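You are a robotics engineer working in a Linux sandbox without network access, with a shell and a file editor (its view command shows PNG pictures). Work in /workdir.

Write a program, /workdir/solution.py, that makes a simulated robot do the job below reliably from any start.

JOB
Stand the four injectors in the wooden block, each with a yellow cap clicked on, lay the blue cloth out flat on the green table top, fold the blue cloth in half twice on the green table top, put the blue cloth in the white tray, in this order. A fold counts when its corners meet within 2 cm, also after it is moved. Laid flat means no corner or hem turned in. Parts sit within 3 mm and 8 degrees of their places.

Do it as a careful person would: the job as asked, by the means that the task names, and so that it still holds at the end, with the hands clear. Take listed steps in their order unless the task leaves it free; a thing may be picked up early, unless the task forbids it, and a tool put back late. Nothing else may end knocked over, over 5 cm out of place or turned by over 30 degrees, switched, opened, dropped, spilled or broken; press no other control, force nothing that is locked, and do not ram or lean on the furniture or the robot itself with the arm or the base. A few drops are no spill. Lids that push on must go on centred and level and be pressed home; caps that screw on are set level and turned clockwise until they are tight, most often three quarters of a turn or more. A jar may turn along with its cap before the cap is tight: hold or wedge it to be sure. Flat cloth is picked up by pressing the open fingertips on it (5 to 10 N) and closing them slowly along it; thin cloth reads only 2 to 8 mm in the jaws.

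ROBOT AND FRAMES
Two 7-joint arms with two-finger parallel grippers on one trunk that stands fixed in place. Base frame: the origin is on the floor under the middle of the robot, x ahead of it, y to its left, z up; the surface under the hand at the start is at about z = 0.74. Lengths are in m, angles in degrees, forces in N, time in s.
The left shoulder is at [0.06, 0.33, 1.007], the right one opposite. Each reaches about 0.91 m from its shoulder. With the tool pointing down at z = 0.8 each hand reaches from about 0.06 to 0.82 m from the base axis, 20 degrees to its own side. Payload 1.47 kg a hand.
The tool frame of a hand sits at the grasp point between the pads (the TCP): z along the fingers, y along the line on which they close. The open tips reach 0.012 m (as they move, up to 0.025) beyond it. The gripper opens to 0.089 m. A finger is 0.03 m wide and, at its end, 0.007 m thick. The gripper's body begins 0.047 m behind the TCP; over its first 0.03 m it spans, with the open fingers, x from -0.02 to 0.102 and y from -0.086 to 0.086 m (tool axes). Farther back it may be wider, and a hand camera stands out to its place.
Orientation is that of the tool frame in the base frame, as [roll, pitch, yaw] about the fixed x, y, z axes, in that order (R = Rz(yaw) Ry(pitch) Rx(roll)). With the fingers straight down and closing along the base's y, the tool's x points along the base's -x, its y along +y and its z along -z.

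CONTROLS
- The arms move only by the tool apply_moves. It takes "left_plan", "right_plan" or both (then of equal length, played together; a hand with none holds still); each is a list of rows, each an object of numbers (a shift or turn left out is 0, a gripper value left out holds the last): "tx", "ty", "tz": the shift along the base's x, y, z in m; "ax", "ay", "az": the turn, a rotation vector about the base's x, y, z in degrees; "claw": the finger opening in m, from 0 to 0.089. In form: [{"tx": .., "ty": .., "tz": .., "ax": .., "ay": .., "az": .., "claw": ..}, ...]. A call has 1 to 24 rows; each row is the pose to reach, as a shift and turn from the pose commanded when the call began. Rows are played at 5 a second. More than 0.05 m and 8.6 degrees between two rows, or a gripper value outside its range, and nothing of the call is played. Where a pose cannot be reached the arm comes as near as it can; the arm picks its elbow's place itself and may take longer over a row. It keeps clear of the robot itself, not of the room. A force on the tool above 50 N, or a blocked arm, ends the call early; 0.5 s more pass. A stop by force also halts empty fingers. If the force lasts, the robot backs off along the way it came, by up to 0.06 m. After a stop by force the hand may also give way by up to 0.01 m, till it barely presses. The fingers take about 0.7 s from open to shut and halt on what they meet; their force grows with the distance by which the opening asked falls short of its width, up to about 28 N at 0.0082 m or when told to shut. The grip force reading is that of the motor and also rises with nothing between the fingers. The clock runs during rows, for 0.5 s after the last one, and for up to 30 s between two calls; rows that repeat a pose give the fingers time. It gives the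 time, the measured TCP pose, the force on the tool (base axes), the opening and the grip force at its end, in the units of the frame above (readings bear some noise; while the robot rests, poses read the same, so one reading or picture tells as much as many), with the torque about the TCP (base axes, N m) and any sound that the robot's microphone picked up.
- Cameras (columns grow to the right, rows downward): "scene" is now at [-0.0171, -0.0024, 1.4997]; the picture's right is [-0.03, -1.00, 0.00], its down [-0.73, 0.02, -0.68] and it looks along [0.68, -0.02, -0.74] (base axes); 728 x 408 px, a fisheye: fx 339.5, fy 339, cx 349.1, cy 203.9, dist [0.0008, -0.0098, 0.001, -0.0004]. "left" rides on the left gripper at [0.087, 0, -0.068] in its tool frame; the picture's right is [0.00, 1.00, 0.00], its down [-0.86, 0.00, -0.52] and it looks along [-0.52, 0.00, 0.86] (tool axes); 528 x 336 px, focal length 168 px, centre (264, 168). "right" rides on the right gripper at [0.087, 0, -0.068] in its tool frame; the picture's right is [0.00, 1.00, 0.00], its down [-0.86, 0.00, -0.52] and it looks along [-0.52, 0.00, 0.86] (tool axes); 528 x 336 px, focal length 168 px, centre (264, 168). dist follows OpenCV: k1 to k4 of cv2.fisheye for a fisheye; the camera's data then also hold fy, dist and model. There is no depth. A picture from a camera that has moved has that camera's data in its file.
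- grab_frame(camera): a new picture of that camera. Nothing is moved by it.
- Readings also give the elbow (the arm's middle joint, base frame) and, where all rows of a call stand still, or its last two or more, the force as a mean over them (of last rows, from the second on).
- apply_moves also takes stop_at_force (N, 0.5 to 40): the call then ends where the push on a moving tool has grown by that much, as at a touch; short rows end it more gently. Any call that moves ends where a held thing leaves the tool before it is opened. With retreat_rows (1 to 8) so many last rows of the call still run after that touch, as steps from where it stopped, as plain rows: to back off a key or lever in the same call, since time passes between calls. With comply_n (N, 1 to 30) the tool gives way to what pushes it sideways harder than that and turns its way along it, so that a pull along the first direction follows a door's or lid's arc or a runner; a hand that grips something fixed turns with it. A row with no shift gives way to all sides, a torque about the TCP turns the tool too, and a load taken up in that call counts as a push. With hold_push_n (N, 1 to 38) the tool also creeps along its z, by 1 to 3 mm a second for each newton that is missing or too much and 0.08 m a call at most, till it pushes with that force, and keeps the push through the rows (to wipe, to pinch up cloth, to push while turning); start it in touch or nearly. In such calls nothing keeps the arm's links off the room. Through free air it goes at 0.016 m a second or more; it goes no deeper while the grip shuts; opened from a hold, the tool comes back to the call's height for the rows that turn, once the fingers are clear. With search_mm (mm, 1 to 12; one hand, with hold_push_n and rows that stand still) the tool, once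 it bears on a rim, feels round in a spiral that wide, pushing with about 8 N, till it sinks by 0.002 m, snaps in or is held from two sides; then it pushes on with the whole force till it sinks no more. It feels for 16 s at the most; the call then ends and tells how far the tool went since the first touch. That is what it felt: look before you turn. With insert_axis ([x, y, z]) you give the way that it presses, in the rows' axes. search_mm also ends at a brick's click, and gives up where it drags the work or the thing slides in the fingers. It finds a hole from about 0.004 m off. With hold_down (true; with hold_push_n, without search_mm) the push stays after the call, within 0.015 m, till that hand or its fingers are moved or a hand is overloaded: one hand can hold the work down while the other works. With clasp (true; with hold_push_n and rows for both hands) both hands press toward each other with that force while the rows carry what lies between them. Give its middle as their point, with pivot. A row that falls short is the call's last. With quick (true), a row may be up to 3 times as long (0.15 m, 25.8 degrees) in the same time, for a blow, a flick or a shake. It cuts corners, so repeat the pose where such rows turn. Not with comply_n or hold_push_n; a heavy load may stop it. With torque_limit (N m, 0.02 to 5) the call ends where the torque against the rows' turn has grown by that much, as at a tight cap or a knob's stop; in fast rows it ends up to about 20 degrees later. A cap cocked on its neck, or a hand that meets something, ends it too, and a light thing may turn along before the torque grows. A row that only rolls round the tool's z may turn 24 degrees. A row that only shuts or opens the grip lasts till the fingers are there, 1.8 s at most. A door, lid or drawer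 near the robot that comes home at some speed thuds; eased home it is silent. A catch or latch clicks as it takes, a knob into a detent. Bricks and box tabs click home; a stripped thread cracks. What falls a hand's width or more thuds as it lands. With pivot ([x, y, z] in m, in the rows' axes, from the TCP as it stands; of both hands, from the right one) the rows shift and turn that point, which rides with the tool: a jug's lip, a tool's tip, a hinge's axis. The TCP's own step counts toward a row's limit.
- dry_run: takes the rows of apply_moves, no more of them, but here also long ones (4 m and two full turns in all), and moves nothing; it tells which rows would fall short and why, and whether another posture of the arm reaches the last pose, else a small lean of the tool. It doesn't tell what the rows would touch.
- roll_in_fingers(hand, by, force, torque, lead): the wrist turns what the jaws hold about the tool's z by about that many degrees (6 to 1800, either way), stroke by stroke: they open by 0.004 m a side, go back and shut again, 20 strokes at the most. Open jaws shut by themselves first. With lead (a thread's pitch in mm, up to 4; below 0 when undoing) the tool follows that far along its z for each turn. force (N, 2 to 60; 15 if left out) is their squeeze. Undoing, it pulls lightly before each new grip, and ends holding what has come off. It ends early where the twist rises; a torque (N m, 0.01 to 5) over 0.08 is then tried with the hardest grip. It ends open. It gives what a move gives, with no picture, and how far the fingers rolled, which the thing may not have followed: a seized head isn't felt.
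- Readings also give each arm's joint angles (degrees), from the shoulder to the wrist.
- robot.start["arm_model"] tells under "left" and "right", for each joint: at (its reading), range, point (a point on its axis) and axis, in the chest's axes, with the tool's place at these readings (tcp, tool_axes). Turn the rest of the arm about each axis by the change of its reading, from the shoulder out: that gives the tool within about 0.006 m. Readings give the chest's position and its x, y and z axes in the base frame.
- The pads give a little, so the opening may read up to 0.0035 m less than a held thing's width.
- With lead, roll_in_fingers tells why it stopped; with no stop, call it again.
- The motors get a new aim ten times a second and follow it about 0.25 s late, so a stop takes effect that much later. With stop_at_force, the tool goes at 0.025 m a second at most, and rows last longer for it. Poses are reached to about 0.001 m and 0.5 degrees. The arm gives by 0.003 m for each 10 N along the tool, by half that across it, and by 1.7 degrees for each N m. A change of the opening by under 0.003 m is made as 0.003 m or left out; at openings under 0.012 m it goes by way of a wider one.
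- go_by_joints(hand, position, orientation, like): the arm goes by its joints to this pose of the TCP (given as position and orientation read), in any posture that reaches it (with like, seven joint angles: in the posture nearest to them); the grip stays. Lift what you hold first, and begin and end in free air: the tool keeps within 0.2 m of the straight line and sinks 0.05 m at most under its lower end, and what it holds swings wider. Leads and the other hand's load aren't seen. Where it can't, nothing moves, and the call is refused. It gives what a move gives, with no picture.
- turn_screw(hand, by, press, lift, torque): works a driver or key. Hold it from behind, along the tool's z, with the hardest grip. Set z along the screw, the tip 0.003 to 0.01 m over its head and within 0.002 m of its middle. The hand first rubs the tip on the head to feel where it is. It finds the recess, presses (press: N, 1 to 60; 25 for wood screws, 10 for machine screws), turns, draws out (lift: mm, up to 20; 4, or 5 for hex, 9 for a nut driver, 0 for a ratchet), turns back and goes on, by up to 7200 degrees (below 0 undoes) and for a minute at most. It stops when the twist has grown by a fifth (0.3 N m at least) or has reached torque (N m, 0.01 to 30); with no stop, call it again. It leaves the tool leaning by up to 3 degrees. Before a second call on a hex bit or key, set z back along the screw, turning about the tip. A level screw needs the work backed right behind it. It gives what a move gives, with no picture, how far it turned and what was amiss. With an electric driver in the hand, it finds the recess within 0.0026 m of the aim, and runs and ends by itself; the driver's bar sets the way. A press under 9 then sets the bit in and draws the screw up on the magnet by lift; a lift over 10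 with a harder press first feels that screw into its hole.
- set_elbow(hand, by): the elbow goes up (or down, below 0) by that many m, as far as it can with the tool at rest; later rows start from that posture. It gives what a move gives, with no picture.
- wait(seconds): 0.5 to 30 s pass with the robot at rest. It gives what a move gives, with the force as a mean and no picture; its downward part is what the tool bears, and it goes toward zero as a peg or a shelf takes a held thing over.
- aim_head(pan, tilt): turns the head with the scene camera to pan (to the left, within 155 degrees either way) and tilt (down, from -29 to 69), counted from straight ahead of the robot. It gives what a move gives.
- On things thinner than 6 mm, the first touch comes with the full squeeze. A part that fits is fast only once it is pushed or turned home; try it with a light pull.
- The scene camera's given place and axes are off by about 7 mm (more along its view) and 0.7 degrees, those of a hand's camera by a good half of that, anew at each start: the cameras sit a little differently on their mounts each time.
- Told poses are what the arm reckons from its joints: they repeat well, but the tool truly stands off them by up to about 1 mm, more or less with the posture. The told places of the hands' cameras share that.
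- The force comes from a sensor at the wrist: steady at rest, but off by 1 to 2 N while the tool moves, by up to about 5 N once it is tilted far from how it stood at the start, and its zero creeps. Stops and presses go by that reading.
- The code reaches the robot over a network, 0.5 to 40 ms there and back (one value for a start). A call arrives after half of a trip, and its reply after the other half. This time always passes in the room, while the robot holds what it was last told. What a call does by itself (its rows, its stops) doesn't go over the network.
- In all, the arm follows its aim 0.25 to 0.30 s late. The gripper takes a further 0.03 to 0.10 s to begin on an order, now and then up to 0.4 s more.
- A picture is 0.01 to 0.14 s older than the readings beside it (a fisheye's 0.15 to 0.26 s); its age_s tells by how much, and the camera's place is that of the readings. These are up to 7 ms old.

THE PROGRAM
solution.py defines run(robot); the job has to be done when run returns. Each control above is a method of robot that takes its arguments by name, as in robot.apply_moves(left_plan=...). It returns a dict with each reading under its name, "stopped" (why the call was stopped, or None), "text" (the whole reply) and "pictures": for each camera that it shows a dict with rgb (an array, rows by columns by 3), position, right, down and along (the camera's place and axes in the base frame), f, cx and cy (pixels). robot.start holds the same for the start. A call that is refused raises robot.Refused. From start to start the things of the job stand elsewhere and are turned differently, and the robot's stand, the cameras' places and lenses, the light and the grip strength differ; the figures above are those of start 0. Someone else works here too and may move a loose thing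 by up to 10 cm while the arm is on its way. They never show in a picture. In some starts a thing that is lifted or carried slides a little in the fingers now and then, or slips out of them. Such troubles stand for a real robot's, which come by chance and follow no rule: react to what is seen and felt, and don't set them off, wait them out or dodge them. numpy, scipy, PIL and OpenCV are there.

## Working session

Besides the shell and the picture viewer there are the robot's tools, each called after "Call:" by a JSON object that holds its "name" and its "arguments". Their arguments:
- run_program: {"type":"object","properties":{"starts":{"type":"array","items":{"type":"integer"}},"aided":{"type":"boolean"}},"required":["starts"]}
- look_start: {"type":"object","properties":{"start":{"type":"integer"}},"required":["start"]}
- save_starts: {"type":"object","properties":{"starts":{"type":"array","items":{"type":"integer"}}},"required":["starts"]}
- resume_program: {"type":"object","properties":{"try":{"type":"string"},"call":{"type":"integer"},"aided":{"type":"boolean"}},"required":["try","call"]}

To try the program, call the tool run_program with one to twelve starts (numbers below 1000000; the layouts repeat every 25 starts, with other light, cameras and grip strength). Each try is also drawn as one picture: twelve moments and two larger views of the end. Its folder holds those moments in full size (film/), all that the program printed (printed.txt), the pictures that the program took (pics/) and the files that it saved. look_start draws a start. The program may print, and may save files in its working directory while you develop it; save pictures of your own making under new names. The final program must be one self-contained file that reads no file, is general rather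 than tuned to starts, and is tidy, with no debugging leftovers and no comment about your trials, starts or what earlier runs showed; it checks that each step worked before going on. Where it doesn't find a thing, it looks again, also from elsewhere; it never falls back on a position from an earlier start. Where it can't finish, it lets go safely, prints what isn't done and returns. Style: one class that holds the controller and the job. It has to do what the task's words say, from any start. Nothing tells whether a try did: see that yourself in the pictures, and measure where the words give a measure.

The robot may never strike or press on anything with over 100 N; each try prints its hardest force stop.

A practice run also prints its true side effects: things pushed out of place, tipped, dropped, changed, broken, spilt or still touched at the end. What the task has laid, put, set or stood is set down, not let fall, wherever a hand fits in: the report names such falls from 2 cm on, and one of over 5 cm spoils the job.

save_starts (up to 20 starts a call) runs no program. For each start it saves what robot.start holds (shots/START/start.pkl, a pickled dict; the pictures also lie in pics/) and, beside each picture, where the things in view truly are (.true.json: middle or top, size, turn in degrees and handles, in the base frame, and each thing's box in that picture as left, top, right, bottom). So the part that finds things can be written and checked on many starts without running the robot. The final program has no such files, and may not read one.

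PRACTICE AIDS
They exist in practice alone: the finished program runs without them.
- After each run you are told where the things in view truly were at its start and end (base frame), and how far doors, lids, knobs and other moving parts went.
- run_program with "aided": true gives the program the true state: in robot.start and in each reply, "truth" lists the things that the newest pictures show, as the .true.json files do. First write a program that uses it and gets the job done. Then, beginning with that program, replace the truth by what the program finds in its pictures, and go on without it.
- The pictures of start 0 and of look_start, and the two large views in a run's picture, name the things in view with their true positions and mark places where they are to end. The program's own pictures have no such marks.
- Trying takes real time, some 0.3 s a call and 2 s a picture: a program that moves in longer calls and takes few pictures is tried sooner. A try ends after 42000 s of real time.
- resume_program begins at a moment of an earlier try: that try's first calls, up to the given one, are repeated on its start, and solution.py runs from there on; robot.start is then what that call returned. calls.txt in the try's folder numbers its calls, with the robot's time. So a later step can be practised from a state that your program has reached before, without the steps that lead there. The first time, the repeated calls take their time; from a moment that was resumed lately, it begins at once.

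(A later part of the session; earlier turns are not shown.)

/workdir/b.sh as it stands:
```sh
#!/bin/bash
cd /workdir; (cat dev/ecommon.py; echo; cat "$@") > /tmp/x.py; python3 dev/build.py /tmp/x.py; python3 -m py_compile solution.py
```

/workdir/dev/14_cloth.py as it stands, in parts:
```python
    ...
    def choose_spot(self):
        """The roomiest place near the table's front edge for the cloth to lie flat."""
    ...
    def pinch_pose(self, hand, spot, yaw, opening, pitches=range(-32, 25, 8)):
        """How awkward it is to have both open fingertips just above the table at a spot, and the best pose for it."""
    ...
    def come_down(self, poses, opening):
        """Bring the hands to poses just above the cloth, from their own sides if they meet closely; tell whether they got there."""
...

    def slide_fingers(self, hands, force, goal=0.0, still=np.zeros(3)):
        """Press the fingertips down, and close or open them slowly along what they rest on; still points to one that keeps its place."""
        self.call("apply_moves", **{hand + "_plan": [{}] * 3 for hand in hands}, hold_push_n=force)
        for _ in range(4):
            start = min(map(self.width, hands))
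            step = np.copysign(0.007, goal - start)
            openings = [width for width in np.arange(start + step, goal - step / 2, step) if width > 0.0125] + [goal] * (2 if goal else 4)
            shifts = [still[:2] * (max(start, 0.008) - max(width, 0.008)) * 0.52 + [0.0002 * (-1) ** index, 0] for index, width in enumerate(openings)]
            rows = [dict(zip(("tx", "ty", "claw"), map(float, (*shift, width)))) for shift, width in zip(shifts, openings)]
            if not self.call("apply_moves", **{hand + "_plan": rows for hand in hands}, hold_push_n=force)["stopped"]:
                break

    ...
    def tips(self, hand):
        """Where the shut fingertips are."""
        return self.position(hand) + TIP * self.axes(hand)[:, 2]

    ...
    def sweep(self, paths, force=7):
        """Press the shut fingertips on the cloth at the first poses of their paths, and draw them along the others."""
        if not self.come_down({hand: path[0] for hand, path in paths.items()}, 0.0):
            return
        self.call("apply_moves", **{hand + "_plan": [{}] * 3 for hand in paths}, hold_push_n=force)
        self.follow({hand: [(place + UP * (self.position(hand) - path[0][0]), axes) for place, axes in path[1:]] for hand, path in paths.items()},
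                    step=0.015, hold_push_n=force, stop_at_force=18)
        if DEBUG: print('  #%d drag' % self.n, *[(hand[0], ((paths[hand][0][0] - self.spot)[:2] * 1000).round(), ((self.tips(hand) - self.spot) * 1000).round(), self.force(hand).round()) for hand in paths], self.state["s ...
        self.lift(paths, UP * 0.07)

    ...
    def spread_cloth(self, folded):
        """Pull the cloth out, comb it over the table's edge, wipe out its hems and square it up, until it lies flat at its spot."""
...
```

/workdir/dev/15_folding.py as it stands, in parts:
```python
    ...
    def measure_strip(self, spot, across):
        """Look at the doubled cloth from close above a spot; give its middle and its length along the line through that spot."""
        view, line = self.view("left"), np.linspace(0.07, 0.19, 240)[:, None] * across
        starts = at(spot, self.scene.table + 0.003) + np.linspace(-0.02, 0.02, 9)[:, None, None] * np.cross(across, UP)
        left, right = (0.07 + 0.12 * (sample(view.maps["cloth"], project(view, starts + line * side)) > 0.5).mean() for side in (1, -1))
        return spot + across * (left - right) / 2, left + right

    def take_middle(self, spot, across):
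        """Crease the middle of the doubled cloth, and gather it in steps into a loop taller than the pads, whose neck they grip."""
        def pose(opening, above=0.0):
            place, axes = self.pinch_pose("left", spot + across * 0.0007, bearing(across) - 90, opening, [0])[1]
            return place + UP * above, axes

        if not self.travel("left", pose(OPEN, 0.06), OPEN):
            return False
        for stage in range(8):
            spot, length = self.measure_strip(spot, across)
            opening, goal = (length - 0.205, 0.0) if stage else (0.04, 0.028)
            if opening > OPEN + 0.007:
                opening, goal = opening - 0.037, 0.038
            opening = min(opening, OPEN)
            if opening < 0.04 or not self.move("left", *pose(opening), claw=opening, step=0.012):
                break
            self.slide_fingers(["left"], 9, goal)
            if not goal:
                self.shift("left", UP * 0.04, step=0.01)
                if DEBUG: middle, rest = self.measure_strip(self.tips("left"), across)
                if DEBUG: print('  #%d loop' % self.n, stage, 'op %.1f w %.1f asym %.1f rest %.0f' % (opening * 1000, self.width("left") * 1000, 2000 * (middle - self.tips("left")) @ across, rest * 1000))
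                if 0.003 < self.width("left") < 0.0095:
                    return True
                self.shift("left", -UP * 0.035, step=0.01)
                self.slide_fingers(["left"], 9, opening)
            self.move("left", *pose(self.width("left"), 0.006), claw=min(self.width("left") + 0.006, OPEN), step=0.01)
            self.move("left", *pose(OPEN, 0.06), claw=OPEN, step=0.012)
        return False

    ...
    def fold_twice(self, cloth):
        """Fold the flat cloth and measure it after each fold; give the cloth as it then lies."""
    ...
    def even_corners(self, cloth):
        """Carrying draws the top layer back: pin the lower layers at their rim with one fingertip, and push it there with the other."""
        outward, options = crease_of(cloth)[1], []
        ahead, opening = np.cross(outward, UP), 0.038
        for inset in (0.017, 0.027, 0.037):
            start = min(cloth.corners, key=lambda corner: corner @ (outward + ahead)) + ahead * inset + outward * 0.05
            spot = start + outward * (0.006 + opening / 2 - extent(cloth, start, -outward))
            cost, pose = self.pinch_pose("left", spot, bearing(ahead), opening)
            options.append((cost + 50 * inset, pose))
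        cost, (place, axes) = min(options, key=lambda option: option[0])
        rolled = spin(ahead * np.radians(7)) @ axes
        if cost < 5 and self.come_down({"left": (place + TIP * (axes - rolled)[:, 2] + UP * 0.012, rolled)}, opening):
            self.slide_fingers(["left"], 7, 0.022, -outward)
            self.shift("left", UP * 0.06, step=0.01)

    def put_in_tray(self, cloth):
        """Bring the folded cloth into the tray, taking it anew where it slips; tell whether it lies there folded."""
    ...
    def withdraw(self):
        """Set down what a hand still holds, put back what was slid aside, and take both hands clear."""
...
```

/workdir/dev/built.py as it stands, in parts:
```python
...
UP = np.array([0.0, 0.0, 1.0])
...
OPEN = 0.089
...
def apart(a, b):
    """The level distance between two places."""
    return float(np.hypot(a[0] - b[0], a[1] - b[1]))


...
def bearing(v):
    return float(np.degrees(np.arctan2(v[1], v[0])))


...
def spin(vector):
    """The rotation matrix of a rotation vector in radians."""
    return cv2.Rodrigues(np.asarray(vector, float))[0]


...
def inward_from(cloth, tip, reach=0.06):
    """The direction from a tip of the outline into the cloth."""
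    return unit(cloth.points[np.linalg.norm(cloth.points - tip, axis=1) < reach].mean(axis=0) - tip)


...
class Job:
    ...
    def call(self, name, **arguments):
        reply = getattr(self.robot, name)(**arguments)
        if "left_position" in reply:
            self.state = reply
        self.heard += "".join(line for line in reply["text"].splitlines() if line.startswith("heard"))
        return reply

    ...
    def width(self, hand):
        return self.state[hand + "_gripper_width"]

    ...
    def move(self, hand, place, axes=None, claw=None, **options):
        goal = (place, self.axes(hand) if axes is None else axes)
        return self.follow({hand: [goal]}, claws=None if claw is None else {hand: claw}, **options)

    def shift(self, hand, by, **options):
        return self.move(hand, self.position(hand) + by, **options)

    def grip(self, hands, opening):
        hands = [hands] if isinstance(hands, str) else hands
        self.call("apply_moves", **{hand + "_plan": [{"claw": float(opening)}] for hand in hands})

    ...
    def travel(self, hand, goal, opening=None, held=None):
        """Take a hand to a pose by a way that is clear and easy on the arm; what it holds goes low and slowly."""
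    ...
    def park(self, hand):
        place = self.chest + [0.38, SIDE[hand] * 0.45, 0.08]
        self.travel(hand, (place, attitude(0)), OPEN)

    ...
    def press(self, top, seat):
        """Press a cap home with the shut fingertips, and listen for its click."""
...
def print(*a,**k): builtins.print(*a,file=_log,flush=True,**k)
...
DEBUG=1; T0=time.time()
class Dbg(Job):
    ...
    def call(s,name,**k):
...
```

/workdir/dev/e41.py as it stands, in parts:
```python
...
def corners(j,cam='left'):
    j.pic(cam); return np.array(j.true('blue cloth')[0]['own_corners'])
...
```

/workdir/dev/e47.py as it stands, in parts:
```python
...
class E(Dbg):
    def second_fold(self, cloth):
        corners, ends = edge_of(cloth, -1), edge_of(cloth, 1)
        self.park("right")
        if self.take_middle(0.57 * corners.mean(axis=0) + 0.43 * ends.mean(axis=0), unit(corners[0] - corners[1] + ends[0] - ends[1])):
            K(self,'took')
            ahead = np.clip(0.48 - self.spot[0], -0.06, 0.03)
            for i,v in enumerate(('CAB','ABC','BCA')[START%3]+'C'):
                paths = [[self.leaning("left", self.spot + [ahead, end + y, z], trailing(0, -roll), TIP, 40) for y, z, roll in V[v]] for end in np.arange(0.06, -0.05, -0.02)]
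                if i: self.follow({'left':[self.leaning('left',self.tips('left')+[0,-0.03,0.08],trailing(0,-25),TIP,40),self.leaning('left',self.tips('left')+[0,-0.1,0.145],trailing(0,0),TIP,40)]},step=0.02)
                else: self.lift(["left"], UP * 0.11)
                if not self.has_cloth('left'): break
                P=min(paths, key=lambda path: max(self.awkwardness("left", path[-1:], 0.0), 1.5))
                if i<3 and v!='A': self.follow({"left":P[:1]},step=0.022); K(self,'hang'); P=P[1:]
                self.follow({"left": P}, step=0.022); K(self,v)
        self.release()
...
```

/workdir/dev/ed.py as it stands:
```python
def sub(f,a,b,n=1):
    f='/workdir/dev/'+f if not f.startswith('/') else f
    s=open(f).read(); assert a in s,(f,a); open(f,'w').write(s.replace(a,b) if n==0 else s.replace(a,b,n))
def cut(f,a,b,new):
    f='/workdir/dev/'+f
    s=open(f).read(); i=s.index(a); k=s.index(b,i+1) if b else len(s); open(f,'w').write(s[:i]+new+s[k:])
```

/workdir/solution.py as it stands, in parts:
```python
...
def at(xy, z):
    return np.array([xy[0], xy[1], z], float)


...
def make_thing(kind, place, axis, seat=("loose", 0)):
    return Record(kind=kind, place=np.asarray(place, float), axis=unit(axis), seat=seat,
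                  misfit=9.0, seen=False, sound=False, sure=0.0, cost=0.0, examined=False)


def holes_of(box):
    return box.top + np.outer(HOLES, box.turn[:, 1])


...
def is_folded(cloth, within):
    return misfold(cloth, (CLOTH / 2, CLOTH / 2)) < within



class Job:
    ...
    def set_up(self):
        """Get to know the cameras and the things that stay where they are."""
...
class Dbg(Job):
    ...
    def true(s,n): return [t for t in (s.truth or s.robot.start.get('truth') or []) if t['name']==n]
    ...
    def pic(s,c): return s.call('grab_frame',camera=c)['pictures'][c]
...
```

View /workdir/pics/m.png

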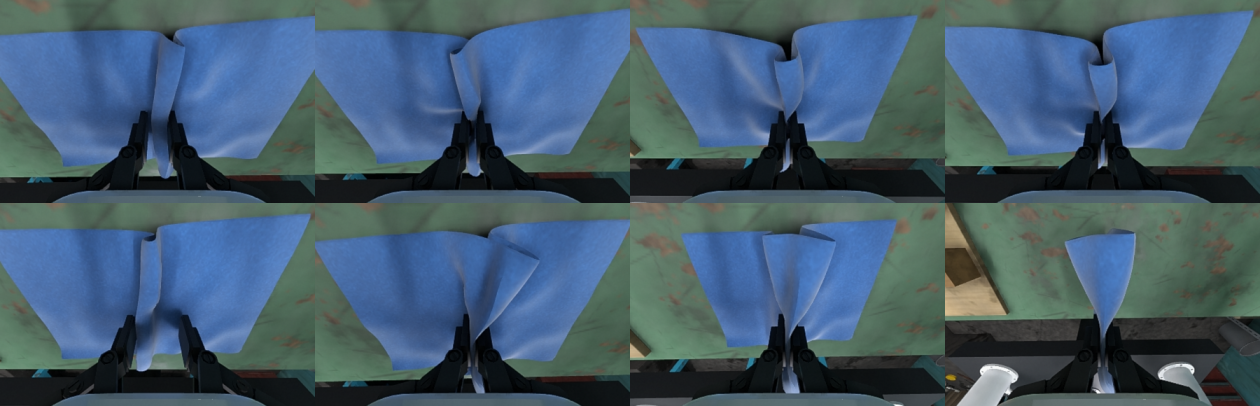

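```bash
cd /workdir && cp dev/15_folding.py dev/old_folding17.txt && python3 - <<'E'
exec(open('dev/ed.py').read())
f='15_folding.py'
import os
p='/workdir/dev/15_folding.py'
s=open(p).read()
a=s.index("    def take_middle("); b=s.index("    def second_fold(")
s=s[:a]+'''    def iron_corner(self, corner, inward):
        """Pin the cloth with one fingertip and slide the other out over a corner, as a curled one would be turned under later."""
        cost, pose = self.pinch_pose("left", corner + inward * 0.052, bearing(inward) + 90, 0.013, [0])
        if cost < 4 and self.come_down({"left": pose}, 0.013):
            self.slide_fingers(["left"], 6, 0.056, inward)
            self.shift("left", UP * 0.06, step=0.012)

    def take_middle(self, spot, across):
        """Crease the middle of the doubled cloth, draw it up a little, and gather a loop taller than the pads, whose neck they grip."""
        def pose(opening, above=0.0):
            place, axes = self.pinch_pose("left", spot + across * 0.0007, bearing(across) - 90, opening, [0])[1]
            return place + UP * above, axes

        def gather(opening, goal):
            self.move("left", *pose(opening), claw=opening, step=0.012)
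            self.slide_fingers(["left"], 9, goal)

        if not self.travel("left", pose(OPEN, 0.06), OPEN):
            return False
        spot, _ = self.measure_strip(spot, across)
        gather(0.04, 0.028)
        self.move("left", *pose(0.028, 0.006), claw=0.034, step=0.01)
        self.move("left", *pose(OPEN, 0.06), claw=OPEN, step=0.012)
        spot, length = self.measure_strip(spot, across)
        gather(np.clip(length - 0.242, 0.04, OPEN), 0.022)
        self.move("left", *pose(0.0, -0.003), step=0.01)
        self.grip("left", 0.0)
        self.shift("left", UP * 0.028, step=0.01)
        for _ in range(3):
            self.move("left", *pose(0.0, 0.006), step=0.01)
            opening = np.clip(self.measure_strip(spot, across)[1] - 0.205, 0.026, OPEN)
            self.grip("left", opening)
            spot, _ = self.measure_strip(spot, across)
            if DEBUG: was = 2000 * (spot - self.tips("left")) @ across
            gather(opening, 0.0)
            self.shift("left", UP * 0.04, step=0.01)
            middle, length = self.measure_strip(self.tips("left"), across)
            if DEBUG: print('  #%d loop' % self.n, 'was %.0f op %.0f w %.1f asym %.1f rest %.0f' % (was, opening * 1000, self.width("left") * 1000, 2000 * (middle - self.tips("left")) @ across, length * 1000))
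            if 0.003 < self.width("left") < 0.0095 and apart(middle, self.tips("left")) < 0.004:
                return True
        return False

'''+s[b:]
s=s.replace('''        self.park("right")
        if self.take_middle(''','''        self.park("right")
        self.iron_corner(corners[0], inward_from(cloth, corners[0]))
        if self.take_middle(''')
s=s.replace("ahead, opening = np.cross(outward, UP), 0.038","ahead, opening = np.cross(outward, UP), 0.035")
s=s.replace("spin(ahead * np.radians(7)) @ axes","spin(ahead * np.radians(6)) @ axes")
s=s.replace('''            self.slide_fingers(["left"], 7, 0.022, -outward)''','''            self.press(["left"], 6)
            self.slide_fingers(["left"], 6, 0.022, -outward)''')
open(p,'w').write(s)
p='/workdir/dev/14_cloth.py'
s=open(p).read()
s=s.replace('''    def slide_fingers(self''','''    def press(self, hands, force):
        self.call("apply_moves", **{hand + "_plan": [{}] * 3 for hand in hands}, hold_push_n=force)

    def slide_fingers(self''')
s=s.replace('''its place."""
        self.call("apply_moves", **{hand + "_plan": [{}] * 3 for hand in hands}, hold_push_n=force)''','''its place."""
        self.press(hands, force)''')
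s=s.replace('''        self.call("apply_moves", **{hand + "_plan": [{}] * 3 for hand in paths}, hold_push_n=force)''','''        self.press(paths, force)''')
open(p,'w').write(s)
E
grep -n "def press\|self.press(" dev/1*.py; cat dev/e47.py | head -60
```

```text
dev/13_injectors.py:144:                self.press(top, plan.goal.seat)
dev/13_injectors.py:149:    def press(self, top, seat):
dev/13_injectors.py:216:                self.press(cap.place + UP * 0.007, cap.seat)
dev/14_cloth.py:73:    def press(self, hands, force):
dev/14_cloth.py:78:        self.press(hands, force)
dev/14_cloth.py:189:        self.press(paths, force)
dev/15_folding.py:142:            self.press(["left"], 6)
def K(j,tag):
    j.pic('left'); t=j.true('blue cloth')
    if t:
        k=np.array(t[0]['own_corners']); tip=j.tips('left')
        if not hasattr(j,'order'): o=np.argsort(-k[:,1]); j.order=[*sorted(o[:2],key=lambda i:-k[i,2]),*sorted(o[2:],key=lambda i:k[i,2])]
        k=k[j.order]; ref=tip if tag=='hang' else at(np.median(k,0),.74)
        print('> %-4s S%2.0f'%(tag,spread(k)*1000),*['(%d,%d,%d)'%tuple(((p-ref)*1000).round()) for p in k],'w%.1f'%(j.width('left')*1000))
END=(-0.114, 0.058, 36), (-0.076, 0.022, 45), (-0.046, 0.01, 45), (0, 0.009, 45)
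V=dict(A=((-0.22, 0.12, 0), (-0.22, 0.109, 0), (-0.152, 0.083, 22))+END,
       B=((-0.26, 0.14, 0), (-0.255, 0.126, 0), (-0.17, 0.10, 10), (-0.14, 0.08, 24))+END,
       C=((-0.25, 0.14, 30), (-0.245, 0.124, 30), (-0.16, 0.097, 30), (-0.135, 0.078, 32))+END)
class E(Dbg):
    def second_fold(self, cloth):
        corners, ends = edge_of(cloth, -1), edge_of(cloth, 1)
        self.park("right")
        if self.take_middle(0.57 * corners.mean(axis=0) + 0.43 * ends.mean(axis=0), unit(corners[0] - corners[1] + ends[0] - ends[1])):
            K(self,'took')
            ahead = np.clip(0.48 - self.spot[0], -0.06, 0.03)
            for i,v in enumerate(('CAB','ABC','BCA')[START%3]+'C'):
                paths = [[self.leaning("left", self.spot + [ahead, end + y, z], trailing(0, -roll), TIP, 40) for y, z, roll in V[v]] for end in np.arange(0.06, -0.05, -0.02)]
                if i: self.follow({'left':[self.leaning('left',self.tips('left')+[0,-0.03,0.08],trailing(0,-25),TIP,40),self.leaning('left',self.tips('left')+[0,-0.1,0.145],trailing(0,0),TIP,40)]},step=0.02)
                else: self.lift(["left"], UP * 0.11)
                if not self.has_cloth('left'): break
                P=min(paths, key=lambda path: max(self.awkwardness("left", path[-1:], 0.0), 1.5))
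                if i<3 and v!='A': self.follow({"left":P[:1]},step=0.022); K(self,'hang'); P=P[1:]
                self.follow({"left": P}, step=0.022); K(self,v)
        self.release()
def run(robot):
    j=E(robot); j.limit=1100; j.until=T0+2900
    try:
        j.set_up()
        if START<250: j.stand_injectors(); j.withdraw(); print('DONE',j.n); return
        j.scene.things=[make_thing('injector',h+UP*0.005,UP,(n,i)) for n in ('block','rack') for i,h in enumerate(holes_of(j.scene.boxes[n]))]
        j.scene.heaps=[]; j.park('left'); j.choose_spot()
        c=j.fold_twice(j.spread_cloth(False))
        if is_folded(c,0.02): print('> tray',j.put_in_tray(c))
        j.withdraw(); print('DONE',j.n)
    except Exception:
        import traceback; print('>',traceback.format_exc())
```

```bash
cd /workdir && sed -i 's/def press(self, hands, force)/def bear_down(self, hands, force)/; s/self.press(hands, force)/self.bear_down(hands, force)/; s/self.press(paths, force)/self.bear_down(paths, force)/' dev/14_cloth.py && sed -i 's/self.press(\["left"\], 6)/self.bear_down(["left"], 6)/' dev/15_folding.py && python3 - <<'E'
p='/workdir/dev/15_folding.py'
s=open(p).read()
s=s.replace('''        cost, pose = self.pinch_pose("left", corner + inward * 0.052, bearing(inward) + 90, 0.013, [0])
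''','''        options = [self.pinch_pose("left", corner + inward * 0.052, bearing(inward) + side, 0.013, [0]) for side in (90, -90)]
        cost, pose = min(options, key=lambda option: option[0])
''')
open(p,'w').write(s)
E
cat > dev/e51.py <<'E'
def K(j,tag,pic=True):
    if pic: j.pic('left')
    t=j.true('blue cloth')
    if t:
        k=np.array(t[0]['own_corners']); tip=j.tips('left')
        if not hasattr(j,'order'): o=np.argsort(-k[:,1]); j.order=[*sorted(o[:2],key=lambda i:-k[i,2]),*sorted(o[2:],key=lambda i:k[i,2])]
        k=k[j.order]; ref=at(tip,.74)
        print('>#%d %-4s'%(j.n,tag),*['(%d,%d,%d)'%tuple(((p-ref)*1000).round()) for p in k],'w%.1f'%(j.width('left')*1000),t[0]['top_z'])
class E(Dbg):
    def iron_corner(s,*a): K(s,'pre',False); Dbg.iron_corner(s,*a); K(s,'iron')
    def measure_strip(s,*a):
        r=Dbg.measure_strip(s,*a); K(s,'L%.0f'%(r[1]*1000),False); return r
def run(robot):
    j=E(robot); j.limit=700; j.until=T0+2900
    try:
        j.set_up()
        j.scene.things=[make_thing('injector',h+UP*0.005,UP,(n,i)) for n in ('block','rack') for i,h in enumerate(holes_of(j.scene.boxes[n]))]
        j.scene.heaps=[]; j.park('left'); j.choose_spot()
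        c=j.fold_twice(j.spread_cloth(False))
        if is_folded(c,0.02): print('> tray',j.put_in_tray(c))
        j.withdraw(); print('DONE',j.n)
    except Exception:
        import traceback; print('>',traceback.format_exc())
E
./b.sh dev/e51.py; python3 -m pyflakes solution.py 2>/dev/null | head
```

```text
(no output)
```

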